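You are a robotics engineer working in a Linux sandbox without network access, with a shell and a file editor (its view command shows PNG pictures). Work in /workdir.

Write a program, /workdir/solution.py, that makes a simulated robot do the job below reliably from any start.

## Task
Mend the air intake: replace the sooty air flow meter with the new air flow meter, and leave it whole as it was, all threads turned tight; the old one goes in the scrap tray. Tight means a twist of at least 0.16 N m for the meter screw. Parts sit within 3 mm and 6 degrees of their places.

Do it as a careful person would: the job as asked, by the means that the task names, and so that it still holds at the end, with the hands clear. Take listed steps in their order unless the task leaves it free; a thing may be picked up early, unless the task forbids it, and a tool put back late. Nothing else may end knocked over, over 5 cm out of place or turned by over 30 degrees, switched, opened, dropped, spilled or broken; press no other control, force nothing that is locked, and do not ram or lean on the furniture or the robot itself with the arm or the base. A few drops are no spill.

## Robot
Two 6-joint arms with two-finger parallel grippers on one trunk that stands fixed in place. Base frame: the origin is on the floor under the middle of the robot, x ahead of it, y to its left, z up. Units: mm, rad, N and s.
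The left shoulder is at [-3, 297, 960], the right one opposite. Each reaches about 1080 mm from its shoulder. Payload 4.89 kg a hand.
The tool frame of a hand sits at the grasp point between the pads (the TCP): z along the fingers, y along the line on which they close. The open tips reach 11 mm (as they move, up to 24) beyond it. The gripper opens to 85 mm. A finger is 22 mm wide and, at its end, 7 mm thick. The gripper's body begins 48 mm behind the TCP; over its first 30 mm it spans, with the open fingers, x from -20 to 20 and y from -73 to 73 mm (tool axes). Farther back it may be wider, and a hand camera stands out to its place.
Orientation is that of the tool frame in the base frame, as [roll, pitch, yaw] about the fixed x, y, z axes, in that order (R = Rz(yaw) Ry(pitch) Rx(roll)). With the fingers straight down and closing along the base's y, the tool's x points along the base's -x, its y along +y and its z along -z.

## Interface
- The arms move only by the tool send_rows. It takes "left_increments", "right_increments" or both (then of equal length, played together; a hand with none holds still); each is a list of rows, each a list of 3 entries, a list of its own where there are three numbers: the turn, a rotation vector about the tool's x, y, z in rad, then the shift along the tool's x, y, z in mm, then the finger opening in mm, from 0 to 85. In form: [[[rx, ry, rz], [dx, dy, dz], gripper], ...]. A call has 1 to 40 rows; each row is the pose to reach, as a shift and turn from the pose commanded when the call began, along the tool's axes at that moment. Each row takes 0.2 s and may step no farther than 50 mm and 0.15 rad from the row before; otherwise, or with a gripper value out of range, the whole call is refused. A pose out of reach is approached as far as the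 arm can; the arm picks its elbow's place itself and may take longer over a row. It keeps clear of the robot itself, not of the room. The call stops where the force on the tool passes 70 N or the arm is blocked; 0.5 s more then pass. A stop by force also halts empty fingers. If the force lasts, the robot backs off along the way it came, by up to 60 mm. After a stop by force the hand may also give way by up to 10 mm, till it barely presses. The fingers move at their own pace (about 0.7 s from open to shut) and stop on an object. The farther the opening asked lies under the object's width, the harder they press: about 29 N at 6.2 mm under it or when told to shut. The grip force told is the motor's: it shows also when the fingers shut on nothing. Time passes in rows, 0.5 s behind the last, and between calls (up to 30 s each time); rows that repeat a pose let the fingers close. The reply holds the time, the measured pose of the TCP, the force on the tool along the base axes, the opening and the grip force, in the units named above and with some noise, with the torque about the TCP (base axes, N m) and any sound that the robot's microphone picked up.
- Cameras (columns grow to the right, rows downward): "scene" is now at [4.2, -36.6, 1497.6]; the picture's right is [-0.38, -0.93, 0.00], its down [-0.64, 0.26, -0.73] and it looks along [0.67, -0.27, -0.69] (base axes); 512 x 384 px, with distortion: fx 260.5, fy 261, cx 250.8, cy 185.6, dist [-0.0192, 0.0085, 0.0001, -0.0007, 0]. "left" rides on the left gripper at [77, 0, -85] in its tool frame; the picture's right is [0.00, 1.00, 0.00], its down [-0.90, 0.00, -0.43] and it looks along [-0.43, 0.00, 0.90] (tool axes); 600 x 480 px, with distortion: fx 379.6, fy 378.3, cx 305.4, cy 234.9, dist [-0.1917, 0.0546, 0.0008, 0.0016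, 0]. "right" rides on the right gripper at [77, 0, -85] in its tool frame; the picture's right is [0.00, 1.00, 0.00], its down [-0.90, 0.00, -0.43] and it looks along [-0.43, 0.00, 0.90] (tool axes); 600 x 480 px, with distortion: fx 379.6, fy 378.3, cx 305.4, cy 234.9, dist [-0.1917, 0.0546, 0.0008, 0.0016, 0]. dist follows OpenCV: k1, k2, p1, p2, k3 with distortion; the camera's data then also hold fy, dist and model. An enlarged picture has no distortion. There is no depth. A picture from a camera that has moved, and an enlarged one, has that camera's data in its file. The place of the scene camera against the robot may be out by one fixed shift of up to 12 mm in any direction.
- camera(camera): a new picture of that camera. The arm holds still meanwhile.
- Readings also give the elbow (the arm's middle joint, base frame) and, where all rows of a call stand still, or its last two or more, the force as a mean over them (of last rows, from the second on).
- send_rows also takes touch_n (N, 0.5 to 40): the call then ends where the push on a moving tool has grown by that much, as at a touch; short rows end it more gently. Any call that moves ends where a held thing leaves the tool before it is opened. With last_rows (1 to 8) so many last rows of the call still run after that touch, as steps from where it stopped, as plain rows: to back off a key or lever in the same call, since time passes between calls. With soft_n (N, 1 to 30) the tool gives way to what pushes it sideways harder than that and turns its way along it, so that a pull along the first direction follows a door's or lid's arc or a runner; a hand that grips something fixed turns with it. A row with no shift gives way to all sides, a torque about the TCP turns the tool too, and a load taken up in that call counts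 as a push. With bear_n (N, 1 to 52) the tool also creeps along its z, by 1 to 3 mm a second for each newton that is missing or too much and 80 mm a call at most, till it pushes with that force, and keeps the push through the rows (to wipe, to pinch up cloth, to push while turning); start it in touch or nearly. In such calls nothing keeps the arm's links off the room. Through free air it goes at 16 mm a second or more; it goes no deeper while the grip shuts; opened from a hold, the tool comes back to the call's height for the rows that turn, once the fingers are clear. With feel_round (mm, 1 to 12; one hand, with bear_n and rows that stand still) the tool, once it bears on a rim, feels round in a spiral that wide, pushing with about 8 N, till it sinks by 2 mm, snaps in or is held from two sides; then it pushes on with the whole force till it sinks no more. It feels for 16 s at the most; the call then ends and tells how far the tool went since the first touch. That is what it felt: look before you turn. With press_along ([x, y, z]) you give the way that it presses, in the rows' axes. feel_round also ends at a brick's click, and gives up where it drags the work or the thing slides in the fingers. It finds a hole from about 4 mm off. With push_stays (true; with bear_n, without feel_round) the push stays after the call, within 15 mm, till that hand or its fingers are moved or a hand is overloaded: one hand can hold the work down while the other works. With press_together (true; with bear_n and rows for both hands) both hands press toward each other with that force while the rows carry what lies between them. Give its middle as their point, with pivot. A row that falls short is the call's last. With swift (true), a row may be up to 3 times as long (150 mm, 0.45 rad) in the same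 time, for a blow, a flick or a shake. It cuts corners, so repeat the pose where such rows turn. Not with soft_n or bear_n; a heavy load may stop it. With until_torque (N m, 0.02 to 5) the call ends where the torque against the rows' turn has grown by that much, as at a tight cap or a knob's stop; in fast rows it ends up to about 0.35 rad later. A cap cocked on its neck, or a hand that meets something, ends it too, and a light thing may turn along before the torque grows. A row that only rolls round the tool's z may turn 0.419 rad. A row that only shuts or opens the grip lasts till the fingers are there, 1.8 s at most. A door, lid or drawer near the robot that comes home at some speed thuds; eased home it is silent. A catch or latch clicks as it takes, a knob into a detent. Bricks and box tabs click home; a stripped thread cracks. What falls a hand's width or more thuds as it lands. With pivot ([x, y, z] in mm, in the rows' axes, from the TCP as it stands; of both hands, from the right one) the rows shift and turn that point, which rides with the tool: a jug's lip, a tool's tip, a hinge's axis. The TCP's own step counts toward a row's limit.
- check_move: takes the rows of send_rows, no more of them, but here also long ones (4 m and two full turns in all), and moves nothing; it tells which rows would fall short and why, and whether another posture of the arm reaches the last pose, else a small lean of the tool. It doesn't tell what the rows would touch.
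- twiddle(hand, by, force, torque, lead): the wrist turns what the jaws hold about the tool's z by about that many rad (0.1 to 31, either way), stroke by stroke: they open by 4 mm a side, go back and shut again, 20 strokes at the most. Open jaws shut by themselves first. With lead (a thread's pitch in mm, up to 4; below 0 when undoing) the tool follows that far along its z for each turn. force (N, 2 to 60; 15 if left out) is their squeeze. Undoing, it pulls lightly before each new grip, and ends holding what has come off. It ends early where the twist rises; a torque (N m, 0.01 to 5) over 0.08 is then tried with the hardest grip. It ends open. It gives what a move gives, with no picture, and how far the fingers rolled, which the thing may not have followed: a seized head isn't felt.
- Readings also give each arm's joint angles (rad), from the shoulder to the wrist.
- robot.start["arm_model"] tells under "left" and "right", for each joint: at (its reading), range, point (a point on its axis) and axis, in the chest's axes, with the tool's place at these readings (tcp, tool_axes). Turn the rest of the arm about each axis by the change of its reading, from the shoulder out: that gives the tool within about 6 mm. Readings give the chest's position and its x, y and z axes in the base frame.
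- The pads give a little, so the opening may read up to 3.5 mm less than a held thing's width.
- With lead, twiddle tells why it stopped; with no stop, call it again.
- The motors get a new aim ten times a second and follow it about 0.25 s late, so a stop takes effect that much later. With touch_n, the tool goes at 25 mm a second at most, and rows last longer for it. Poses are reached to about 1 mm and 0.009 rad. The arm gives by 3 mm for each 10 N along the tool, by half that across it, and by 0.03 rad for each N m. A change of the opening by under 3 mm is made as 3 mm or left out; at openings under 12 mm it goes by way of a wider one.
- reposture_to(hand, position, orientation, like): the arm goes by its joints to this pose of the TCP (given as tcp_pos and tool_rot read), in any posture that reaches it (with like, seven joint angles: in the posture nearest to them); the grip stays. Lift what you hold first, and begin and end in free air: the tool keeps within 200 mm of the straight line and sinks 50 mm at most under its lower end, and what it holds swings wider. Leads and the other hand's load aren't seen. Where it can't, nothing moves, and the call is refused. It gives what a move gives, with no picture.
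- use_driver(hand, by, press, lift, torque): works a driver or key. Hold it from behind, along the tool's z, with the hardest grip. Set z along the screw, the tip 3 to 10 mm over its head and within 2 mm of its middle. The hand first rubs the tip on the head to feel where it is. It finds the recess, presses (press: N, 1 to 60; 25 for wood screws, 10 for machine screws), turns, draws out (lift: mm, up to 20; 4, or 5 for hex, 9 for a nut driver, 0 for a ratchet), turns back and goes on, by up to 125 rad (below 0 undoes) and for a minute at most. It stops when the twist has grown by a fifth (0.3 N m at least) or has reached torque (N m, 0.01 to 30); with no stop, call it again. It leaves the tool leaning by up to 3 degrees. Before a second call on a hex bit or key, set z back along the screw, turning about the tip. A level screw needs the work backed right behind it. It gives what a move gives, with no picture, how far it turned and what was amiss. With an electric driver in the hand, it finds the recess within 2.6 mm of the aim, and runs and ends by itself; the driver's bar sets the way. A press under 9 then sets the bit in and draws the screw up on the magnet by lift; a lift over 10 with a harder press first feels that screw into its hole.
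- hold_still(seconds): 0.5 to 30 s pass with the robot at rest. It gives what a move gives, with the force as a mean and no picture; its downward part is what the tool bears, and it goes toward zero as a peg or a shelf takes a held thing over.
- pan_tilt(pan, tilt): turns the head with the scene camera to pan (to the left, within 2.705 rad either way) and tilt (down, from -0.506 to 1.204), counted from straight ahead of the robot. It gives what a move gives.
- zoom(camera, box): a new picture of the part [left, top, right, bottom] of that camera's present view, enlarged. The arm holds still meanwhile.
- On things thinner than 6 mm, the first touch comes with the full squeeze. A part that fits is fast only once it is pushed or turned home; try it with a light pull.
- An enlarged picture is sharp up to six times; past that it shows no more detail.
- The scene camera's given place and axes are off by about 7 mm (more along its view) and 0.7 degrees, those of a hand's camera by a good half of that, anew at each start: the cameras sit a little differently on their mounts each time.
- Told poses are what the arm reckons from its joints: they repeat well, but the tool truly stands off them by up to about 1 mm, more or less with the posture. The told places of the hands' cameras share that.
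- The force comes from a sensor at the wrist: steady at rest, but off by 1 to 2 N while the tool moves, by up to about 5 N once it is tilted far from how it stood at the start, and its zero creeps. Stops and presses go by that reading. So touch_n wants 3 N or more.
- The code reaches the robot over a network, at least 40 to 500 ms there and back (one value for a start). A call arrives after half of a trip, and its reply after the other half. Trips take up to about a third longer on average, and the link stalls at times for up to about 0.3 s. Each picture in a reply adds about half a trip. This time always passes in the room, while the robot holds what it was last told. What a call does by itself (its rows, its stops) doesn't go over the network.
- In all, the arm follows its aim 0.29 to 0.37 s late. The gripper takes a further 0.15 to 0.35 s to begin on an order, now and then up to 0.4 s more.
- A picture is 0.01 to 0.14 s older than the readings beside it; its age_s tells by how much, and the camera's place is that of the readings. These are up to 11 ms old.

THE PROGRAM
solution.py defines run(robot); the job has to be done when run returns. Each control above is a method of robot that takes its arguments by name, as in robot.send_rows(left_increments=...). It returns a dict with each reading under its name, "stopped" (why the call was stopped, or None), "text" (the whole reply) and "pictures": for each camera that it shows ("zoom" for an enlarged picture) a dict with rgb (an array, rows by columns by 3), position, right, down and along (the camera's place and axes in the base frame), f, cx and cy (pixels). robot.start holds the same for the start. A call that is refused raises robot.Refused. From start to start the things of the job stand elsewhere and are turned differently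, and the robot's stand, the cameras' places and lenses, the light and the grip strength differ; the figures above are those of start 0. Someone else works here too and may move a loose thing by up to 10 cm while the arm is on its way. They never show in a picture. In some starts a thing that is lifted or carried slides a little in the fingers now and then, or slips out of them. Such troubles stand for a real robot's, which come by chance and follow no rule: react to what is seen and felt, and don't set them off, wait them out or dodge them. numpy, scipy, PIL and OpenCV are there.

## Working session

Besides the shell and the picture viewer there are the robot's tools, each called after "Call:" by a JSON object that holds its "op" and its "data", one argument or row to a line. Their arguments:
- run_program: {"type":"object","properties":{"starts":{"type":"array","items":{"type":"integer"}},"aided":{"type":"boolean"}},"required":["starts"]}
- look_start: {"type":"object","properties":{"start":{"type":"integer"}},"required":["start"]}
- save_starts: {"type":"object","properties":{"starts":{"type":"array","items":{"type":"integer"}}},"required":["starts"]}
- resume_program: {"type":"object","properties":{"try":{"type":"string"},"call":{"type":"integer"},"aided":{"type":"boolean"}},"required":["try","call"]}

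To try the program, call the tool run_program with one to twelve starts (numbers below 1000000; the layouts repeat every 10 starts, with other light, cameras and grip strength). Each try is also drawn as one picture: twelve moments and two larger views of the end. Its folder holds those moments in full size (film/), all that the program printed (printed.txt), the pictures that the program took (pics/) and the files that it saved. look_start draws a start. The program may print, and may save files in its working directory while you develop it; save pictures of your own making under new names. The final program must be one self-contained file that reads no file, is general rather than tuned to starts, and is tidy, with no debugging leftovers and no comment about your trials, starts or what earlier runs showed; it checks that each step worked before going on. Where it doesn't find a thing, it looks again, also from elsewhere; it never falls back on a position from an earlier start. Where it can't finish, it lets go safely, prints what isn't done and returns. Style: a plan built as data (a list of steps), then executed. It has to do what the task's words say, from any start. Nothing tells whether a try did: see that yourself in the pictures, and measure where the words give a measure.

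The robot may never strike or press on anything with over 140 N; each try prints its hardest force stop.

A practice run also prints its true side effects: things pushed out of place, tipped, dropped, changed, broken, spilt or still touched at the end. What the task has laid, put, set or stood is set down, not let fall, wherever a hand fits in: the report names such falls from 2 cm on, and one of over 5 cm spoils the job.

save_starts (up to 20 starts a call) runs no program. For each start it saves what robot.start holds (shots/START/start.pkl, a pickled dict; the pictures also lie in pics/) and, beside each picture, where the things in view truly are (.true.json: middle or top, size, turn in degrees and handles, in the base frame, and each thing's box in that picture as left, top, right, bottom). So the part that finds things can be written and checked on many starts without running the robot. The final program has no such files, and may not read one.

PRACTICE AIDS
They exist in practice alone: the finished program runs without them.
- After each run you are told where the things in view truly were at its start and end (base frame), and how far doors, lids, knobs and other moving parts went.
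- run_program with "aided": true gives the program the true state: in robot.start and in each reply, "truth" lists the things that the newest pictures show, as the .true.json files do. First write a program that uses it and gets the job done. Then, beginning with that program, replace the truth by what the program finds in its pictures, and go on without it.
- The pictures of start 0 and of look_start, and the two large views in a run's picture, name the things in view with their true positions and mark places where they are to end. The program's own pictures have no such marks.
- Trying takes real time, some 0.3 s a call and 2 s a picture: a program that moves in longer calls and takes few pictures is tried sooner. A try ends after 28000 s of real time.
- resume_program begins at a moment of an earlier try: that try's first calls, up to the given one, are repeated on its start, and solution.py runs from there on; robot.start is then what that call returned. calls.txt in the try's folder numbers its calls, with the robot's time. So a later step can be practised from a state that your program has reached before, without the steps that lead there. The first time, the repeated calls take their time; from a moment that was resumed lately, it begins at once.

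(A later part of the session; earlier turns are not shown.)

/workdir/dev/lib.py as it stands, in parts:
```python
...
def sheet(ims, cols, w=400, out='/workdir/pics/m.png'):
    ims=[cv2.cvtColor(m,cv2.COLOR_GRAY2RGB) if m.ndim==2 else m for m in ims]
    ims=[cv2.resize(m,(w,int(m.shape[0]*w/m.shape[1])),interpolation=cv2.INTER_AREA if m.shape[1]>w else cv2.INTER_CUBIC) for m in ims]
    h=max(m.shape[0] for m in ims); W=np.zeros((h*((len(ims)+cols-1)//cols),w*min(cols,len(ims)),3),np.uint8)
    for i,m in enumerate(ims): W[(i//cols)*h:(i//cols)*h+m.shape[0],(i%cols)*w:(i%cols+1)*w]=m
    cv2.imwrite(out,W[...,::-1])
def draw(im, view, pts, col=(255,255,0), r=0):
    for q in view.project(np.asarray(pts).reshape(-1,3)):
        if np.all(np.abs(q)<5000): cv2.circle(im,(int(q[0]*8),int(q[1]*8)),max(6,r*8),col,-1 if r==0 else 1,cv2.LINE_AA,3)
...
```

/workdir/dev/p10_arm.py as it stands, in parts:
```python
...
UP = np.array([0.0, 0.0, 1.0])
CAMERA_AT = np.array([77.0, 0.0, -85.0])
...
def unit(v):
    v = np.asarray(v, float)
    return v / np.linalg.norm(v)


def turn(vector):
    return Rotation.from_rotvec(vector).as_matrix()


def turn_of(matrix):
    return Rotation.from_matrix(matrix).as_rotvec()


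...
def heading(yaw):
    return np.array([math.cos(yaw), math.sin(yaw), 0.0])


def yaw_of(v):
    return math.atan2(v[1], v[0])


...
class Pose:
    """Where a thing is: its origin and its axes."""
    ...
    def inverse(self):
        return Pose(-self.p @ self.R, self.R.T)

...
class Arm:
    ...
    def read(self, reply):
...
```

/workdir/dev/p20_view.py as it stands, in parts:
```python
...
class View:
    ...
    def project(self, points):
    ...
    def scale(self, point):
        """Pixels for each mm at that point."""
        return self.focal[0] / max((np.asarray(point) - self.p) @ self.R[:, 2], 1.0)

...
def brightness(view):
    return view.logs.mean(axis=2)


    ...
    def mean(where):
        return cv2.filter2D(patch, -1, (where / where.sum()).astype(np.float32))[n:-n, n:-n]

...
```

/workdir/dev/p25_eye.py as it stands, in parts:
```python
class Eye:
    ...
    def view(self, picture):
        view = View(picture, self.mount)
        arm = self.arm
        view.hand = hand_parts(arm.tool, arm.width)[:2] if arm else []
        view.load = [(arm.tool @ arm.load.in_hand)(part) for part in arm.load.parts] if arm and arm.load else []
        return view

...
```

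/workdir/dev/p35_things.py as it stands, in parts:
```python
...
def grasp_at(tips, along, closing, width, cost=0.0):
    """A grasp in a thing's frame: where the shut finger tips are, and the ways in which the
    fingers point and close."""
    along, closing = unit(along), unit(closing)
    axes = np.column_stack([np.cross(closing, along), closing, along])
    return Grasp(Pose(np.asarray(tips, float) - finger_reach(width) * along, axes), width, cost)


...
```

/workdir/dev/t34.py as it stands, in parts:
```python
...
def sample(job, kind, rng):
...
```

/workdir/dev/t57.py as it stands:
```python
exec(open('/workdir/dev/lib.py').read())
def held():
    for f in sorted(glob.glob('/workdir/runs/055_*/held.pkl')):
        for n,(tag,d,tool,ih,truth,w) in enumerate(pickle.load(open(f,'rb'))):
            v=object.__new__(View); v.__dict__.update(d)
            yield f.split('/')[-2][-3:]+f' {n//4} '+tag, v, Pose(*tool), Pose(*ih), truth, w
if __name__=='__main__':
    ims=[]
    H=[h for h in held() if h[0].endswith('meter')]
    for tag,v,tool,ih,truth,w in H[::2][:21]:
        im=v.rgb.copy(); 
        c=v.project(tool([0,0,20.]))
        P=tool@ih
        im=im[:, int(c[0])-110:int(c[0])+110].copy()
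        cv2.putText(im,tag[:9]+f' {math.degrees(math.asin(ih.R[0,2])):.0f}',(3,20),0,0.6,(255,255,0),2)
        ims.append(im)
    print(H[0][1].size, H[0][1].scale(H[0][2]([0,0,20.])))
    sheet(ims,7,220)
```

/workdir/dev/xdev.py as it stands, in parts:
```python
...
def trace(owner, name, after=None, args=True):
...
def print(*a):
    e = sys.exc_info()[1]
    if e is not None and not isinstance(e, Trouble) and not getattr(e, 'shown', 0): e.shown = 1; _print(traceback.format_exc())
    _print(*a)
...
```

View /workdir/pics/m.png

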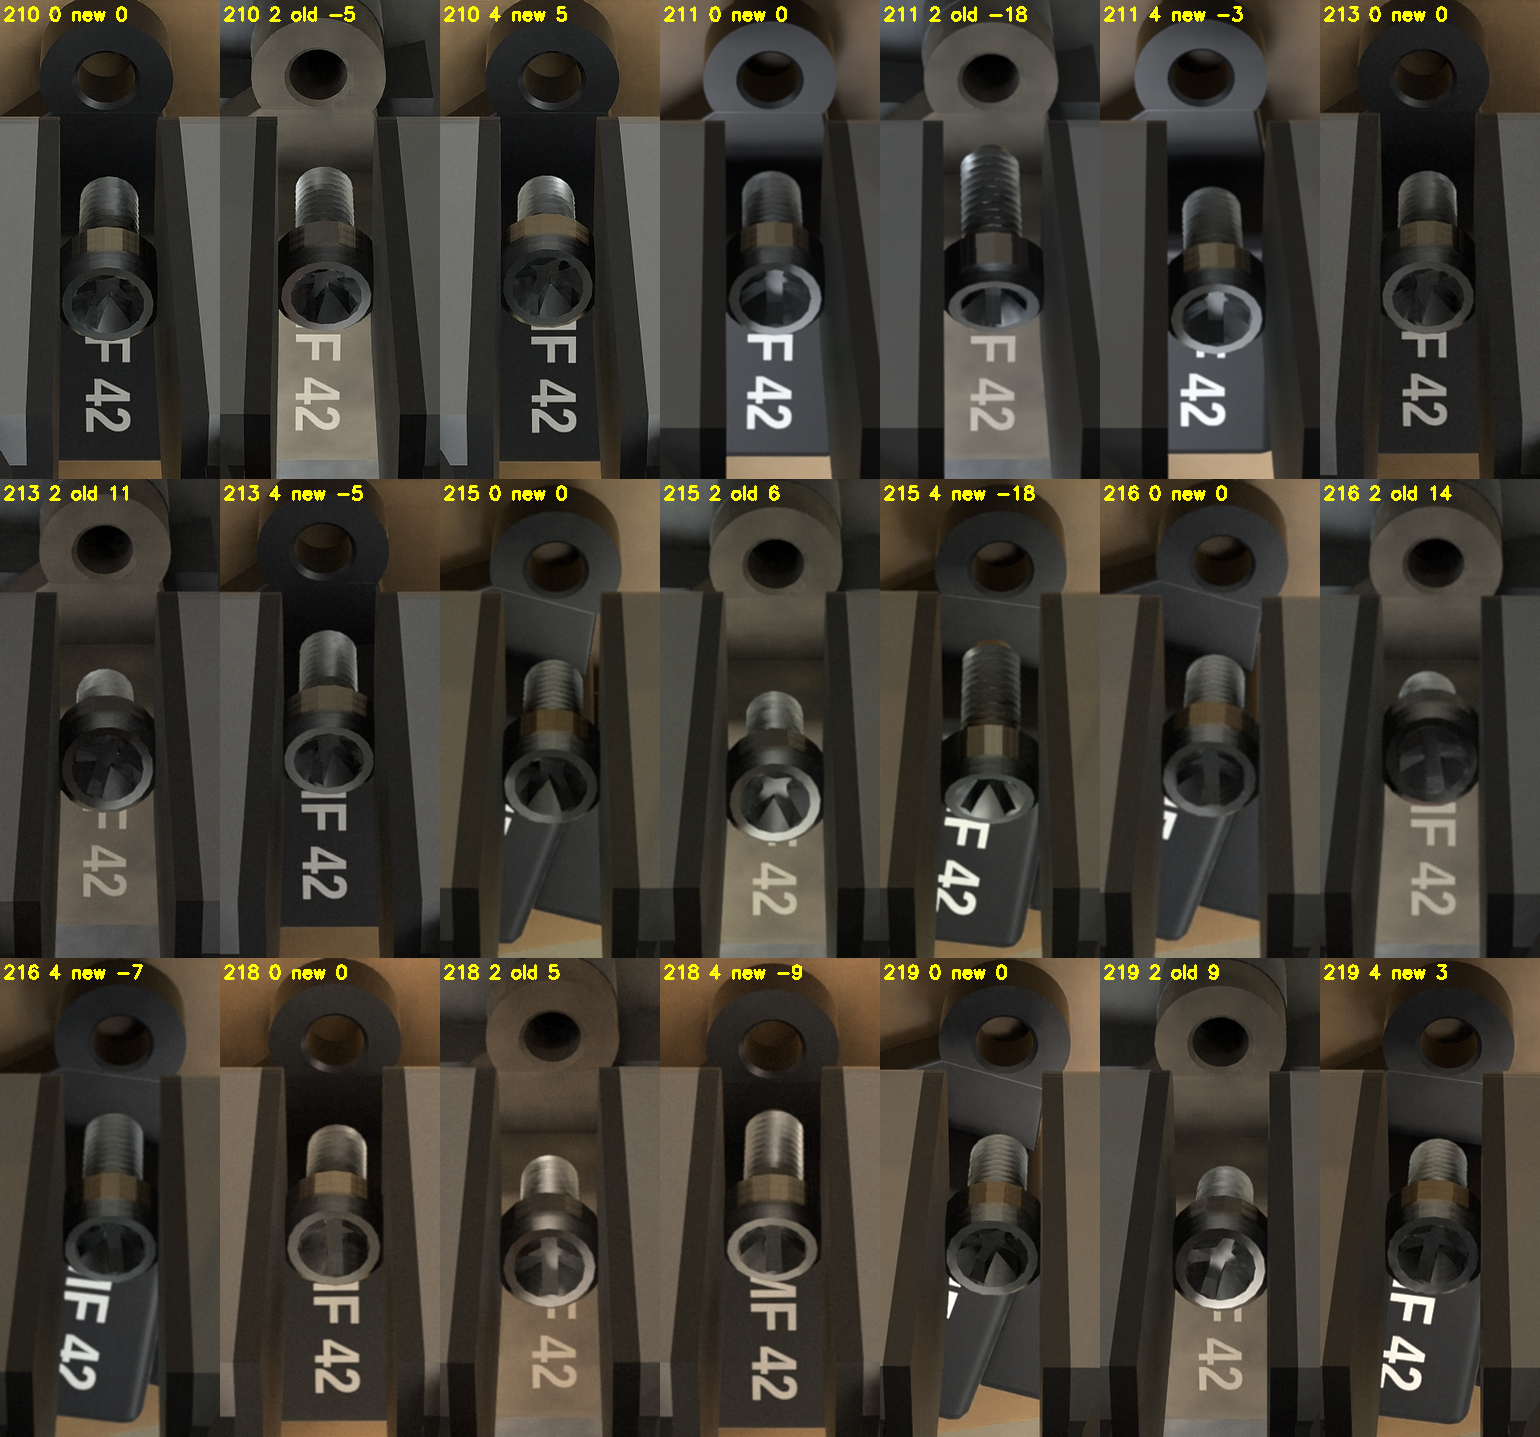

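```bash
cd /workdir/dev; cat > t58.py <<'EOF'
exec(open('/workdir/dev/t57.py').read().split("if __name__")[0])
H=list(held())
def rims(RIMS, toward):
    pts=[];nrm=[]
    for r,z,half in RIMS:
        for a in np.linspace(-half,half,24,endpoint=True):
            pts.append(r*heading(toward+a)+z*UP); nrm.append(heading(toward+a+math.pi/2))
    return np.array(pts),np.array(nrm)
def measure(view, tool, noted, RIMS, cap=0.12, feat=brightness):
    image=feat(view); scale=view.scale(tool(20*UP))
    image=cv2.GaussianBlur(image,(0,0),0.1*scale)
    gx,gy=(cv2.Sobel(image,cv2.CV_32F,a,1-a)/8*scale*0.3 for a in (1,0))
    toward=yaw_of(noted.R[0]) 
    P,T=rims(RIMS,toward)
    ray=unit(noted.p-CAMERA_AT); across=np.cross([0,1,0],ray)
    def score(X):
        X=np.atleast_2d(X)
        R=tool.R@turn(np.outer(X[:,0],[0,1,0]))@noted.R
        o=tool(noted.p+np.outer(X[:,1],across)+np.outer(X[:,2],[0,1,0])+np.outer(X[:,3],ray))
        W=np.einsum('nij,pj->npi',R,P)+o[:,None]
        t=view.project(W+0.1*np.einsum('nij,pj->npi',R,T))-view.project(W); t/=np.linalg.norm(t,axis=-1,keepdims=True)
        a,b=view.sample(gx,W),view.sample(gy,W)
        s=np.abs(a*t[...,1]-b*t[...,0])-np.abs(a*t[...,0]+b*t[...,1])
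        return np.tanh(s/cap).mean(axis=1)
    X=np.array(list(itertools.product(np.radians(np.arange(-32,33,2)),np.arange(-7,7,0.15),(-0.3,0,0.3),(0,))))
    s=score(X); x=X[s.argmax()]
    X2=x+np.array(list(itertools.product(np.radians(np.arange(-3,3.1,1)),np.arange(-.21,.22,0.07),np.arange(-.3,.31,0.1),np.arange(-6,6.1,1.5))))
    s2=score(X2); x=X2[s2.argmax()]
    far=s[np.abs(X[:,0]-x[0])>0.13].max()
    return Pose(noted.p+x[1]*across+x[2]*np.array([0,1,0])+x[3]*ray, turn([0,x[0],0])@noted.R), x, s2.max(), far, P
def nominal(ih):
    for o in (1,-1):
        n=grasp_at([3.5*o,0,-7.5],-UP,[0,-o,0],9.0).tool.inverse()
        if np.trace(n.R.T@ih.R)>2: return n
if __name__=='__main__':
    RIMS=[(3.65,0,3.0),(2.95,0,3.0),(4.5,-1.7,1.1),(4.5,-3.7,1.1),(2.5,-15.0,1.3)]
    ims=[];E=[]
    for tag,v,tool,ih,truth,w in H:
        if not tag.endswith('meter'): continue
        n=nominal(ih); t0=time.time()
        pose,x,s,far,P=measure(v,tool,n,RIMS)
        ray=unit(n.p-CAMERA_AT); across=np.cross([0,1,0],ray)
        e=[math.degrees(turn_of(pose.R@ih.R.T)[1]),(pose.p-ih.p)@across,(pose.p-ih.p)[1],(pose.p-ih.p)@ray]
        print(tag,np.round(e,1),f'{s:.2f} {far:.2f} {time.time()-t0:.1f}s'); E.append(e)
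        im=v.rgb.copy(); draw(im,v,(tool@pose)(P)); c=v.project(tool([0,0,20.])); ims.append(im[100:420,int(c[0])-90:int(c[0])+90])
    print(np.mean(E,axis=0),np.std(E,axis=0))
    sheet(ims[:12],6,260)
EOF
python3 t58.py
```

```text
210 0 new meter [-1.  -0.1 -0.2 -1.2] 0.55 0.45 0.6s
210 1 new meter [-3.  -1.6 -0.3 -2.9] 0.62 0.52 0.4s
210 2 old meter [-4.6 -0.6 -0.4  0.5] 0.59 0.48 0.4s
210 3 old meter [-0.1  0.1 -0.4  3.2] 0.57 0.38 0.4s
210 4 new meter [-0.4 -0.1 -0.2  0.4] 0.60 0.47 0.4s
210 5 new meter [-1.5 -0.4 -0.6 -2.3] 0.65 0.41 0.4s
211 0 new meter [-30.    7.3   0.4   1.9] 0.64 0.55 0.4s
211 1 new meter [-4.  -0.9  0.  -1.7] 0.49 0.43 0.4s
211 2 old meter [-46.2  -3.6   0.   -2.6] 0.56 0.43 0.4s
211 3 old meter [-2.9 -0.5  0.4 -2.3] 0.66 0.58 0.4s
211 4 new meter [-1.7 -0.7  0.4 -2. ] 0.65 0.51 0.4s
211 5 new meter [-4.2 -0.  -0.2 -0.5] 0.50 0.40 0.4s
213 0 new meter [-1.   0.1 -0.3 -0.2] 0.60 0.47 0.4s
213 1 new meter [-4.  -0.4 -0.4 -1.6] 0.61 0.45 0.4s
213 2 old meter [-0.8 -0.4 -0.3 -1.1] 0.75 0.57 0.4s
213 3 old meter [-0.5 -0.3 -0.2  0.1] 0.68 0.56 0.4s
213 4 new meter [-3.   0.4 -0.2 -0.8] 0.63 0.48 0.4s
213 5 new meter [-37.2   0.1  -0.5  -2.8] 0.45 0.28 0.4s
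215 0 new meter [-2.  -0.5  0.  -1.9] 0.54 0.45 0.4s
215 1 new meter [-3.  -0.2  0.  -2.5] 0.65 0.53 0.4s
215 2 old meter [ 0.2 -0.8  0.2  1.4] 0.71 0.53 0.4s
215 3 old meter [-41.5  -2.6  -0.1   0.1] 0.64 0.59 0.4s
215 4 new meter [-48.4  -2.5   0.2   0.7] 0.50 0.43 0.4s
215 5 new meter [-2.4 -0.4  0.1  1.4] 0.64 0.50 0.4s
216 0 new meter [ 0.   0.1 -0.1  1.7] 0.59 0.44 0.4s
216 1 new meter [ 0.  -0.1  0.   1.1] 0.70 0.60 0.4s
216 2 old meter [-0.9 -0.8  0.   0.3] 0.59 0.55 0.4s
216 3 old meter [-9.3  0.4 -0.3  0.1] 0.56 0.53 0.5s
216 4 new meter [-0.3  0.1 -0.1  3.3] 0.57 0.50 0.4s
216 5 new meter [-2.9 -0.  -0.1 -0. ] 0.66 0.54 0.4s
218 0 new meter [-2.   0.8  0.3 -3.5] 0.63 0.50 0.4s
218 1 new meter [-2.   0.4 -0.1 -1.4] 0.63 0.50 0.4s
218 2 old meter [-1.1  0.  -0.2  0.5] 0.74 0.58 0.4s
218 3 old meter [-0.9 -0.   0.1 -1.6] 0.63 0.45 0.4s
218 4 new meter [-0.5  0.8  0.2  2. ] 0.64 0.47 0.4s
218 5 new meter [-0.4 -0.  -0.1 -0.3] 0.66 0.49 0.4s
219 0 new meter [0.  0.5 0.1 2.9] 0.60 0.44 0.4s
219 1 new meter [-2.   0.3  0.4 -1.7] 0.70 0.58 0.4s
219 2 old meter [ 0.  -0.5  0.6  1.8] 0.71 0.36 0.4s
219 3 old meter [-4.9  0.6 -0.1 -1.1] 0.58 0.51 0.4s
219 4 new meter [-24.2   6.3   0.1   1.7] 0.61 0.51 0.4s
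219 5 new meter [-3.3  0.2  0.3  1.2] 0.61 0.50 0.4s
[-7.099  0.014 -0.038 -0.228] [13.115  1.742  0.269  1.759]
```

View /workdir/pics/m.png

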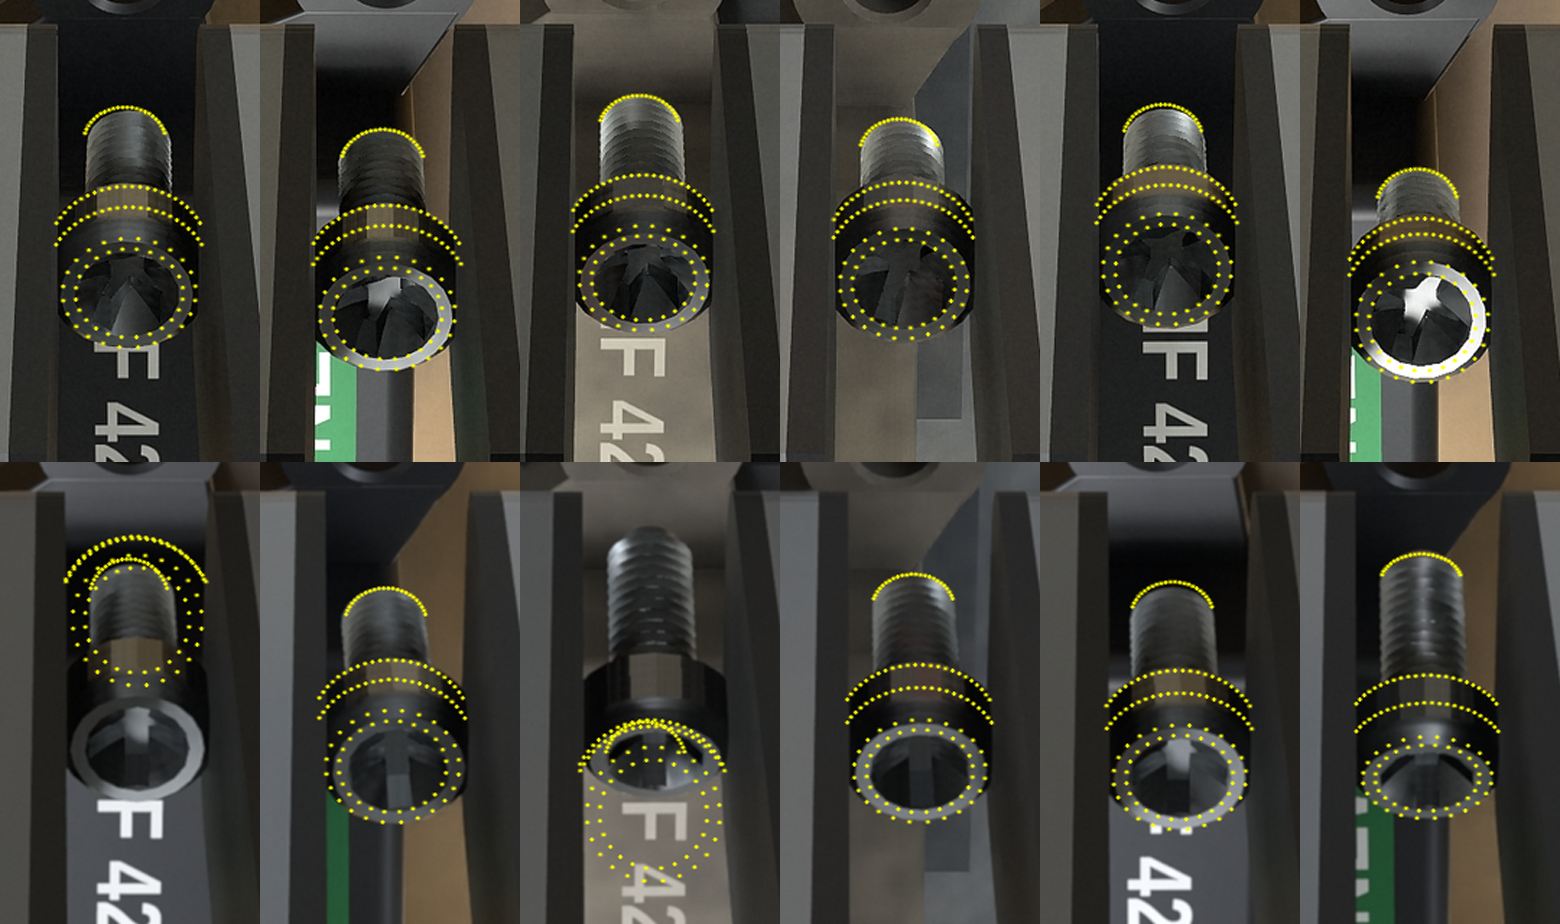

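```bash
cd /workdir/dev; cat > t59.py <<'EOF'
exec(open('/workdir/dev/t58.py').read().split("if __name__")[0])
# mean profile in the screw's frame, from good fits
RIMS=[(3.65,0,3.0),(2.95,0,3.0),(4.5,-1.7,1.1),(4.5,-3.7,1.1),(2.5,-15.0,1.3)]
acc={k:[] for k in ('ring','band','tip')}
rs=np.arange(2.2,4.4,0.05); zs=np.arange(-4.8,-0.5,0.1); ts=np.arange(-16,-13,0.1)
for tag,v,tool,ih,truth,w in H[::3]:
    n=nominal(ih); pose,x,s,far,P=measure(v,tool,n,RIMS[:2])
    if abs(math.degrees(turn_of(pose.R@ih.R.T)[1]))>6: continue
    pose=Pose(pose.p,ih.R); toward=yaw_of(n.R[0]); im=brightness(v); W=tool@pose
    A=np.linspace(-1,1,15)
    acc['ring'].append(v.sample(im,W(np.array([[r*heading(a) for a in np.linspace(0,6.28,40)] for r in rs]))).mean(1))
    acc['band'].append(np.abs(np.gradient(v.sample(im,W(np.array([[4.45*heading(toward+a*.6)+z*UP for a in A] for z in zs]))).mean(1))))
    acc['tip'].append(np.abs(np.gradient(v.sample(im,W(np.array([[2.5*heading(toward+a)+z*UP for a in A] for z in ts]))).mean(1))))
print(len(acc['ring']))
print(np.c_[rs,np.gradient(np.mean(acc['ring'],0))*100].T.round(2))
print(np.c_[zs,np.mean(acc['band'],0)*100].T.round(1))
print(np.c_[ts,np.mean(acc['tip'],0)*100].T.round(1))
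EOF
python3 t59.py
```

```text
Traceback (most recent call last):
  File "/workdir/dev/t59.py", line 1, in <module>
    exec(open('/workdir/dev/t58.py').read().split("if __name__")[0])
    ~~~~^^^^^^^^^^^^^^^^^^^^^^^^^^^^^^^^^^^^^^^^^^^^^^^^^^^^^^^^^^^^
  File "<string>", line 1
    exec(open('/workdir/dev/t57.py').read().split("
                                                  ^
SyntaxError: unterminated string literal (detected at line 1)
```

```bash
cd /workdir/dev; sed -i "1s/.*/exec(open('\/workdir\/dev\/t58.py').read().split('\\\\nif __name__')[0])/" t59.py; python3 t59.py
```

```text
51
[[  2.2    2.25   2.3    2.35   2.4    2.45   2.5    2.55   2.6    2.65   2.7    2.75   2.8    2.85   2.9    2.95   3.     3.05   3.1    3.15   3.2    3.25
    3.3    3.35   3.4    3.45   3.5    3.55   3.6    3.65   3.7    3.75   3.8    3.85   3.9    3.95   4.     4.05   4.1    4.15   4.2    4.25   4.3    4.35]
 [ -0.25  -0.25  -0.22  -0.1    0.14   0.52   1.06   1.84   3.02   4.58   6.39   8.24   9.75  10.39   9.89   8.38   6.25   4.05   2.25   1.03   0.33   0.
   -0.1   -0.19  -0.38  -0.85  -1.81  -3.4   -5.53  -7.88  -9.74 -10.42  -9.78  -7.94  -5.4   -2.81  -0.62   0.83   1.55   1.7    1.47   1.09   0.76   0.61]]
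[[-4.8 -4.7 -4.6 -4.5 -4.4 -4.3 -4.2 -4.1 -4.  -3.9 -3.8 -3.7 -3.6 -3.5 -3.4 -3.3 -3.2 -3.1 -3.  -2.9 -2.8 -2.7 -2.6 -2.5 -2.4 -2.3 -2.2 -2.1 -2.  -1.9 -1.8
  -1.7 -1.6 -1.5 -1.4 -1.3 -1.2 -1.1 -1.  -0.9 -0.8 -0.7 -0.6]
 [ 3.3  3.5  4.   4.4  4.3  3.6  2.9  2.5  1.7  1.1  1.1  0.9  0.7  0.5  0.4  0.4  0.5  0.5  0.5  0.5  0.6  0.5  0.5  0.5  0.6  0.5  0.5  0.7  1.   1.4  2.
   2.5  2.8  3.   3.   3.1  3.2  3.2  2.9  2.6  2.3  2.   1.9]]
[[-16.  -15.9 -15.8 -15.7 -15.6 -15.5 -15.4 -15.3 -15.2 -15.1 -15.  -14.9 -14.8 -14.7 -14.6 -14.5 -14.4 -14.3 -14.2 -14.1 -14.  -13.9 -13.8 -13.7 -13.6 -13.5
  -13.4 -13.3 -13.2 -13.1]
 [  1.2   1.2   1.3   1.4   1.6   2.    2.6   3.5   4.4   5.6   6.7   7.4   8.    8.3   8.    7.4   6.6   5.9   5.    4.1   3.    2.4   2.    1.7   1.5   1.6
    1.5   1.5   1.4   1.5]]
```

```bash
cd /workdir/dev; cat > t60.py <<'EOF'
exec(open('/workdir/dev/t58.py').read().split('\nif __name__')[0])
import sys
def measure2(view, tool, noted, RIMS, cap=0.12):
    image=cv2.GaussianBlur(brightness(view),(0,0),1.0)
    toward=yaw_of(noted.R[0])
    spokes=[(heading(toward+a),r,z,sign) for r,z,half,sign,n in RIMS for a in np.linspace(-half,half,n)]
    P=np.array([[(r+d)*s+z*UP for d in (-0.15,0.15)] for s,r,z,_ in spokes]).reshape(-1,3); sign=np.array([s[3] for s in spokes])
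    ray=unit(noted.p-CAMERA_AT); axes=np.array([np.cross([0,1,0],ray),[0,1,0],ray])
    def best(*ranges):
        X=np.array(list(itertools.product(*ranges)))
        R=turn(np.outer(X[:,0],[0,1,0]))@noted.R
        W=tool(P@R.transpose(0,2,1)+(noted.p+X[:,1:]@axes)[:,None])
        val=view.sample(image,W); st=np.tanh((val[:,1::2]-val[:,::2])/cap)
        s=np.where(sign==0,np.abs(st),sign*st).mean(axis=1)
        return X[s.argmax()],s.max(),X,s
    x,_,X,s=best(np.radians(np.arange(-26,31,2)),np.arange(-7,7,0.15),(-0.5,-.25,0,.25,0.5),(0,))
    x,sc,_,_=best(*(c+np.linspace(-h,h,7) for c,h in zip(x,(0.05,0.2,0.25,4.5))))
    far=s[(np.abs(X[:,0]-x[0])>0.13)|(np.abs(X[:,1]-x[1])>1.5)].max()
    return Pose(noted.p+x[1:]@axes, turn([0,x[0],0])@noted.R), x, sc, far, P
if __name__=='__main__':
  for cap,RIMS in [(0.12,[(3.75,0,3.07,-1,40),(2.85,0,3.07,1,40),(4.5,-1.4,0.8,0,10),(4.5,-4.4,1.0,0,14),(2.5,-14.7,1.2,0,24)]),
               (0.12,[(3.75,0,3.07,-1,40),(2.85,0,3.07,1,40),(2.5,-14.7,1.2,-1,30)]),
               (0.06,[(3.75,0,3.07,-1,40),(2.85,0,3.07,1,40),(2.5,-14.7,1.2,-1,30)]),
               (0.12,[(3.75,0,3.07,-1,40),(2.85,0,3.07,1,40)])]:
    E=[];S=[]
    for tag,v,tool,ih,truth,w in H:
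        n=nominal(ih); t0=time.time()
        pose,x,s,far,P=measure2(v,tool,n,RIMS,cap)
        ray=unit(n.p-CAMERA_AT); across=np.cross([0,1,0],ray)
        e=[math.degrees(turn_of(pose.R@ih.R.T)[1]),(pose.p-ih.p)@across,(pose.p-ih.p)[1],(pose.p-ih.p)@ray]
        if abs(e[0])>5 or abs(e[1])>1.7: print(tag,f'true {math.degrees(turn_of(ih.R@n.R.T)[1]):.0f}',np.round(e,1),f'{s:.2f} {far:.2f} {time.time()-t0:.1f}s')
        E.append(e);S.append((s,s-far))
    print(np.mean(E,axis=0),np.std(E,axis=0),np.percentile(S,[0,5,50],axis=0).T)
EOF
python3 t60.py
```

```text
210 0 new meter high true 0 [-18.1  -0.5  -0.1   4.8] 0.61 0.54 0.2s
211 0 new meter true 0 [8.  0.1 0.3 1.9] 0.72 0.69 0.3s
211 2 old meter true 18 [-6.2 -1.2 -0.1 -4.1] 0.73 0.59 0.3s
213 2 old meter low true -11 [-10.9   0.1  -0.1  -1.1] 0.73 0.66 0.2s
213 2 old meter high true -11 [-11.8   0.3  -0.8  -1.1] 0.59 0.36 0.2s
213 3 source true -20 [28.5 -0.   0.   0.1] 0.52 0.42 0.2s
213 3 old meter true -20 [ 5.5 -5.5 -0.2 -5.9] 0.46 0.42 0.4s
213 3 old meter low true -20 [39.5 -1.3 -0.5  1.6] 0.59 0.52 0.2s
213 3 old meter high true -20 [ 8.5 -6.2 -0.7  0.1] 0.46 0.39 0.3s
215 0 new meter high true 0 [-19.   -1.1  -0.2  -0.4] 0.61 0.57 0.2s
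215 2 source true -6 [-4.9 -5.8 -0.6 -1.6] 0.49 0.45 0.2s
215 4 source true 18 [-27.3  -1.6   0.2  -6.8] 0.54 0.52 0.3s
215 4 new meter true 18 [-13.2  -4.    0.   -2.3] 0.48 0.47 0.3s
215 4 new meter low true 18 [-35.4  -4.2  -0.5  -0.8] 0.48 0.45 0.3s
216 2 source true -14 [29.1 -1.7  0.6 -4.2] 0.49 0.45 0.3s
216 2 old meter true -14 [-1.9 -3.   0.6  1.8] 0.53 0.46 0.3s
216 2 old meter low true -14 [35.  -8.4 -0.1 -1.2] 0.48 0.46 0.3s
216 2 old meter high true -14 [-8.9  0.   0.3  0.3] 0.47 0.44 0.3s
216 5 new meter high true 10 [-7.   0.2 -0.2  1.5] 0.73 0.64 0.3s
218 2 old meter high true -5 [-7.2  0.4  0.2  2. ] 0.77 0.67 0.3s
219 2 source true -9 [-2.9 -5.4  0.4 -5.7] 0.44 0.43 0.3s
[-0.47  -0.397 -0.021  1.469] [6.998 1.264 0.326 1.996] [[0.436 0.498 0.833]
 [0.008 0.037 0.184]]
210 0 new meter high true 0 [-18.1  -0.5   0.    4.8] 0.60 0.45 0.3s
210 1 new meter high true 0 [-19.   -1.7  -0.1   4.6] 0.64 0.49 0.3s
210 3 old meter high true -5 [-16.2   0.5  -0.1   1.7] 0.69 0.46 0.2s
210 4 new meter high true -5 [-14.5   0.2   0.    1.9] 0.52 0.38 0.3s
210 5 new meter high true -9 [ 5.5 -0.5 -0.2 -0.8] 0.65 0.53 0.2s
211 1 new meter high true 0 [-19.   -1.3   0.6   4.3] 0.65 0.48 0.2s
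211 2 old meter true 18 [-5.2 -1.2  0.  -7.1] 0.62 0.47 0.2s
211 2 old meter high true 18 [-35.2  -2.1   0.1  -4.1] 0.53 0.45 0.2s
211 5 new meter high true 17 [-35.2  -0.8  -0.1  -3.5] 0.50 0.47 0.4s
213 1 new meter high true 0 [-21.    0.1  -0.6   4.4] 0.73 0.58 0.2s
213 2 old meter high true -11 [-9.7  2.7  0.2 -5.6] 0.33 0.27 0.2s
213 3 source true -20 [19.5 -4.5 -0.7 -2.9] 0.42 0.35 0.2s
213 3 old meter high true -20 [ 7.5 -6.1 -0.6 -1.4] 0.44 0.37 0.2s
213 5 new meter high true 10 [-28.2  -1.4  -0.8   0.2] 0.52 0.36 0.2s
215 0 new meter high true 0 [-18.   -1.1  -0.2   2.6] 0.62 0.47 0.2s
215 1 new meter high true 0 [-17.   -0.6   0.1   5. ] 0.70 0.59 0.2s
215 2 old meter high true -6 [ 7.1 -0.5  0.6 -3.1] 0.66 0.55 0.3s
215 4 source true 18 [-43.2   7.4   0.2  -8.3] 0.56 0.47 0.2s
215 4 new meter true 18 [-33.4  -0.9   0.2   0.7] 0.50 0.41 0.2s
215 4 new meter low true 18 [-43.3   8.    0.2  -6.8] 0.47 0.38 0.2s
215 4 new meter high true 18 [-33.3  -1.2  -0.3  -8.3] 0.49 0.38 0.2s
216 2 source true -14 [20.2 -4.6 -0.7 -2.7] 0.52 0.45 0.2s
216 2 old meter true -14 [-12.9   2.1  -0.6  -2.7] 0.50 0.45 0.2s
216 2 old meter low true -14 [-13.8   2.2  -0.6  -4.2] 0.49 0.43 0.2s
216 2 old meter high true -14 [ 6.2 -6.8  0.2 -4.2] 0.42 0.39 0.2s
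216 4 new meter high true 7 [-24.4   0.5  -0.3   3.3] 0.61 0.45 0.2s
216 5 new meter high true 10 [-25.9  -0.6  -0.1  -1.5] 0.61 0.51 0.2s
218 2 old meter high true -5 [ 9.9 -0.1  0.2 -4. ] 0.68 0.60 0.2s
219 1 new meter high true 0 [-16.    0.    0.    4.3] 0.70 0.58 0.2s
219 2 source true -9 [20.1 -4.6  0.4 -4.2] 0.45 0.41 0.2s
219 4 new meter high true -3 [-15.2   0.5  -0.1   3.2] 0.54 0.38 0.2s
219 5 new meter high true 15 [-30.3  -0.8   0.5  -1.8] 0.61 0.51 0.2s
[-2.929 -0.182 -0.019  0.772] [9.55  1.406 0.329 2.395] [[0.328 0.502 0.831]
 [0.027 0.075 0.279]]
210 0 new meter high true 0 [-19.   -0.3   0.    4.8] 0.66 0.44 0.2s
210 1 new meter high true 0 [-19.   -1.7  -0.1   4.6] 0.70 0.51 0.2s
210 3 old meter high true -5 [-16.2   0.5  -0.1   1.7] 0.75 0.48 0.2s
210 4 new meter high true -5 [-15.4   0.3   0.    1.9] 0.63 0.42 0.2s
210 5 new meter high true -9 [ 5.5 -0.5 -0.2 -0.8] 0.67 0.56 0.2s
211 1 new meter high true 0 [-20.   -1.2   0.7   4.3] 0.71 0.53 0.2s
211 2 old meter true 18 [-5.2 -1.2  0.  -7.1] 0.70 0.49 0.2s
211 2 old meter high true 18 [-35.2  -2.1   0.2  -2.6] 0.57 0.50 0.2s
213 1 new meter high true 0 [-20.    0.1  -0.6   4.4] 0.81 0.61 0.2s
213 2 old meter high true -11 [-9.7  2.7  0.2 -5.6] 0.41 0.34 0.2s
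213 3 source true -20 [19.5 -4.5 -0.7 -2.9] 0.45 0.38 0.2s
213 3 old meter high true -20 [ 8.5 -6.2 -0.7  0.1] 0.48 0.38 0.2s
213 5 new meter high true 10 [-25.4  -1.7  -0.7   0.2] 0.57 0.39 0.2s
215 0 new meter high true 0 [-20.   -0.8  -0.1   1.1] 0.68 0.52 0.2s
215 1 new meter high true 0 [-16.1  -0.5   0.    5. ] 0.75 0.61 0.2s
215 2 old meter high true -6 [-13.9  -0.3   0.5   1.4] 0.83 0.63 0.3s
215 4 source true 18 [-43.3   8.    0.2  -2.3] 0.62 0.51 0.2s
215 4 new meter true 18 [-34.4  -0.9   0.3  -3.8] 0.55 0.46 0.2s
215 4 new meter low true 18 [-42.4   8.3   0.2  -3.8] 0.51 0.42 0.2s
215 4 new meter high true 18 [-34.4  -1.2  -0.3  -8.3] 0.53 0.42 0.2s
216 0 new meter high true 0 [-18.1  -0.2  -0.2   1.7] 0.70 0.62 0.2s
216 2 source true -14 [ 5.1 -6.3 -0.6 -5.7] 0.53 0.49 0.2s
216 2 old meter true -14 [20.2 -8.   0.  -5.7] 0.58 0.50 0.2s
216 2 old meter low true -14 [-12.9   2.4  -0.6  -2.7] 0.53 0.50 0.2s
216 2 old meter high true -14 [-9.9 -3.2  0.3 -5.7] 0.49 0.43 0.2s
216 4 new meter high true 7 [-24.4   0.5  -0.3   3.3] 0.69 0.51 0.2s
216 5 new meter high true 10 [-26.9  -0.5  -0.1  -1.5] 0.66 0.53 0.2s
218 2 old meter high true -5 [ 9.9 -0.1  0.2 -4. ] 0.73 0.66 0.2s
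219 1 new meter high true 0 [-16.    0.    0.    4.3] 0.73 0.59 0.2s
219 2 source true -9 [20.1 -4.6  0.5 -4.2] 0.50 0.44 0.2s
219 2 old meter high true -9 [22.  -1.5  0.5  1.8] 0.61 0.45 0.2s
219 4 new meter high true -3 [-17.2   0.8   0.    0.2] 0.64 0.43 0.2s
219 5 new meter high true 15 [-30.3  -0.8   0.5  -1.8] 0.66 0.53 0.2s
[-3.045 -0.197 -0.013  0.621] [9.466 1.522 0.328 2.434] [[0.408 0.534 0.861]
 [0.028 0.072 0.265]]
210 0 new meter true 0 [-6.9 -0.2 -0.2  3.3] 0.74 0.65 0.1s
210 0 new meter high true 0 [-21.   -0.5   0.    4.8] 0.56 0.47 0.1s
210 3 old meter true -5 [-16.    0.3  -0.3   1.7] 0.60 0.43 0.1s
210 3 old meter high true -5 [-17.    0.5  -0.1   1.7] 0.66 0.48 0.1s
210 4 new meter true -5 [-11.5  -0.1  -0.2   1.9] 0.71 0.49 0.1s
210 4 new meter low true -5 [-7.4 -0.2  0.   1.9] 0.75 0.57 0.1s
210 4 new meter high true -5 [-24.3   0.1  -0.1   1.9] 0.50 0.37 0.1s
210 5 source true -9 [ 6.4 -0.5 -0.2  2.2] 0.53 0.36 0.1s
211 0 source true 0 [ 7.  -0.1  0.   0.4] 0.68 0.63 0.1s
211 0 new meter true 0 [ 9.   0.1  0.2 -2.6] 0.74 0.68 0.1s
211 1 new meter high true 0 [ 5.  -0.9  0.3  1.3] 0.65 0.56 0.1s
211 2 old meter true 18 [-11.2  -1.2   0.2   1.9] 0.70 0.59 0.1s
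213 0 source true 0 [ 7.  -0.1 -0.5 -0.2] 0.64 0.62 0.1s
213 1 new meter true 0 [-14.9  -0.   -0.3   4.4] 0.82 0.79 0.1s
213 1 new meter low true 0 [-10.9   0.1  -0.7   4.4] 0.83 0.76 0.2s
213 1 new meter high true 0 [-7.  -0.  -0.7  2.9] 0.79 0.64 0.1s
213 2 old meter true -11 [10.3 -0.6 -0.3 -1.1] 0.59 0.55 0.1s
213 2 old meter low true -11 [-17.6   0.2  -0.2   1.9] 0.79 0.64 0.1s
213 2 old meter high true -11 [-16.7   2.8   0.2  -2.6] 0.35 0.29 0.1s
213 3 source true -20 [28.4  1.7  0.5 -5.9] 0.46 0.36 0.1s
213 3 old meter true -20 [22.6 -0.6 -0.2  3.1] 0.42 0.32 0.1s
213 3 old meter high true -20 [24.4  1.2  0.4 -4.4] 0.36 0.30 0.1s
215 0 source true 0 [-8.9 -0.4  0.3  2.6] 0.71 0.61 0.1s
215 0 new meter high true 0 [ 6.  -0.7 -0.2 -0.4] 0.67 0.53 0.1s
215 2 source true -6 [ 9.3 -0.5  0.   1.4] 0.65 0.38 0.1s
215 2 old meter true -6 [ 5.  -0.8  0.4 -3.1] 0.84 0.70 0.1s
215 4 new meter true 18 [-25.4  -0.8   0.2  -3.8] 0.41 0.38 0.1s
215 5 new meter high true 17 [-7.3 -0.5  0.5 -1.6] 0.75 0.71 0.2s
216 0 source true 0 [ 9.   0.2  0.  -1.3] 0.68 0.66 0.1s
216 0 new meter low true 0 [-12.9   0.3  -0.2   3.2] 0.87 0.84 0.1s
216 0 new meter high true 0 [ 8.9 -0.4 -0.2 -1.3] 0.66 0.59 0.1s
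216 1 new meter high true 0 [ 6.9 -0.2 -0.1 -3.4] 0.88 0.69 0.1s
216 2 source true -14 [29.  -1.7  0.6 -4.2] 0.46 0.38 0.1s
216 2 old meter true -14 [21.2 -2.5  0.7  1.8] 0.53 0.38 0.1s
216 2 old meter low true -14 [32.  -2.3  0.8 -5.7] 0.42 0.31 0.1s
216 2 old meter high true -14 [-10.8   0.    0.3   0.3] 0.35 0.30 0.1s
218 0 source true 0 [10.   0.3  0.  -0.5] 0.65 0.59 0.1s
218 0 new meter true 0 [-7.9  0.8  0.2  2.5] 0.88 0.80 0.1s
218 1 new meter low true 0 [-10.9   0.6   0.2   3.1] 0.86 0.81 0.1s
218 2 old meter true -5 [-8.   0.3 -0.2  2. ] 0.85 0.70 0.1s
218 2 old meter low true -5 [-12.    0.7   0.1   2. ] 0.86 0.72 0.1s
218 2 old meter high true -5 [-9.   0.5  0.2  2. ] 0.84 0.76 0.1s
218 3 source true -8 [-8.8  0.2  0.   1.4] 0.82 0.66 0.1s
219 0 new meter low true 0 [-6.9  0.4  0.2  2.9] 0.89 0.80 0.1s
219 2 source true -9 [39.9 -5.7  0.3 -7.2] 0.41 0.30 0.1s
219 2 old meter true -9 [-13.8  -0.3   0.8   1.8] 0.77 0.40 0.1s
219 2 old meter low true -9 [-13.8  -0.6   0.4   1.8] 0.78 0.63 0.1s
219 2 old meter high true -9 [-7.8 -0.4  0.5  1.8] 0.75 0.52 0.1s
219 5 new meter high true 15 [-5.2 -0.1  0.6 -0.3] 0.75 0.57 0.1s
[-0.123 -0.147  0.017  0.987] [8.539 0.77  0.327 2.128] [[0.353 0.457 0.827]
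 [0.006 0.036 0.173]]
```

```bash
cd /workdir/dev; cat > t61.py <<'EOF'
exec(open('/workdir/dev/t58.py').read().split('\nif __name__')[0])
from multiprocessing import Pool
def scores(view, tool, noted, X, RIMS, cap, col):
    toward=yaw_of(noted.R[0])
    sp=[(toward+mid+a,r,z) for r,z,mid,half,n in RIMS for a in np.linspace(-half,half,n)]
    P=np.array([r*heading(a)+z*UP for a,r,z in sp]); T=np.array([heading(a+math.pi/2) for a,r,z in sp])
    ray=unit(noted.p-CAMERA_AT); axes=np.array([np.cross([0,1,0],ray),[0,1,0],ray])
    R=(turn(np.outer(X[:,0],[0,1,0]))@noted.R).transpose(0,2,1); o=(noted.p+X[:,1:]@axes)[:,None]
    W=tool(P@R+o); t=view.project(tool((P+0.1*T)@R+o))-view.project(W); t/=np.linalg.norm(t,axis=-1,keepdims=True)
    im=cv2.GaussianBlur(view.logs if col else brightness(view),(0,0),1.0)
    a,b=(view.sample(cv2.Sobel(im,cv2.CV_32F,k,1-k)/2,W).reshape(len(X),len(P),-1) for k in (1,0))
    s=np.linalg.norm(a*t[...,1:]-b*t[...,:1],axis=-1)-np.linalg.norm(a*t[...,:1]+b*t[...,1:],axis=-1)
    return np.tanh(s/math.sqrt(a.shape[-1])/cap).mean(axis=1)
X=np.array(list(itertools.product(np.radians(np.arange(-24,25,2)),np.arange(-6,6,0.15),(-0.5,-.25,0,.25,0.5),(0,))))
pi=math.pi
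BASE=[(3.75,0,0,3.05,32),(2.85,0,0,3.05,32),(4.5,-1.4,0,0.8,8),(4.5,-4.4,0,1.0,16),(2.5,-14.7,0,1.2,16)]
VAR={'base':(BASE,0.12,0),'col':(BASE,0.12,1),'cap.05':(BASE,0.05,1),'far':(BASE+[(4.3,-0.9,pi,1.2,16)],0.07,1),
 'b4.0':(BASE[:3]+[(4.5,-4.0,0,1.0,16),(2.5,-14.7,0,1.2,24)],0.07,1),'b3.7':(BASE[:3]+[(4.5,-3.7,0,1.0,16),(2.5,-14.7,0,1.2,24)],0.07,1)}
def one(a):
    name,i=a; tag,v,tool,ih,truth,w=H[i]
    return scores(v,tool,nominal(ih),X,*VAR[name])
if __name__=='__main__':
  for name in VAR:
    with Pool(8) as p: S=p.map(one,[(name,i) for i in range(len(H))])
    for combo in ((1,),(2,),(1,2),(1,2,3)):
        E=[];bad=[]
        for g in range(0,len(H),4):
            tag,v,tool,ih,truth,w=H[g]; n=nominal(ih); s=np.mean([S[g+c] for c in combo],axis=0); x=X[s.argmax()]
            ray=unit(n.p-CAMERA_AT); e=[math.degrees(x[0]-turn_of(ih.R@n.R.T)[1]), x[1]-(ih.p-n.p)@np.cross([0,1,0],ray)]
            if abs(e[0])>5 or abs(e[1])>1.8: bad.append(f'{tag[:5]}:{math.degrees(turn_of(ih.R@n.R.T)[1]):.0f}/{e[0]:.0f}')
            else: E.append(e)
        print(name,combo,np.mean(E,axis=0).round(1),np.std(E,axis=0).round(1),bad)
EOF
nproc; python3 t61.py
```

```text
2
base (1,) [-0.8 -0.3] [1.2 0.5] ['211 2:18/-6', '213 5:10/-8']
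base (2,) [-1.2 -0.4] [1.3 0.5] ['211 2:18/-6']
base (1, 2) [-1.  -0.4] [1.2 0.5] []
base (1, 2, 3) [-1.  -0.3] [1.4 0.5] []
col (1,) [-0.9 -0.3] [1.4 0.5] ['211 2:18/-6', '213 5:10/-8']
col (2,) [-1.2 -0.4] [1.3 0.5] ['211 2:18/-6']
col (1, 2) [-1.  -0.4] [1.2 0.5] []
col (1, 2, 3) [-1.  -0.3] [1.4 0.5] []
cap.05 (1,) [-1.  -0.3] [1.5 0.5] ['211 2:18/-6']
cap.05 (2,) [-1.1 -0.4] [1.4 0.5] ['211 2:18/-6']
cap.05 (1, 2) [-1.  -0.4] [1.3 0.5] []
cap.05 (1, 2, 3) [-0.9 -0.4] [1.3 0.5] []
far (1,) [-1.1 -0.3] [1.2 0.5] ['211 2:18/-6']
far (2,) [-1.1 -0.4] [1.3 0.5] []
far (1, 2) [-1.  -0.3] [1.2 0.5] []
far (1, 2, 3) [-1.  -0.3] [1.4 0.5] []
b4.0 (1,) [-1.  -0.3] [1.2 0.5] []
b4.0 (2,) [-1.2 -0.3] [1.3 0.5] ['216 3:6/12', '219 5:15/9']
b4.0 (1, 2) [-1.1 -0.3] [1.3 0.5] []
b4.0 (1, 2, 3) [-1.2 -0.3] [1.5 0.5] []
b3.7 (1,) [-0.9 -0.2] [1.4 0.5] ['213 5:10/-8', '219 5:15/-7']
b3.7 (2,) [-0.9 -0.2] [1.5 0.5] ['213 5:10/-12', '216 3:6/10']
b3.7 (1, 2) [-1.1 -0.3] [1.6 0.5] ['213 5:10/-12']
b3.7 (1, 2, 3) [-1.3 -0.2] [1.3 0.5] ['213 5:10/-8']
```

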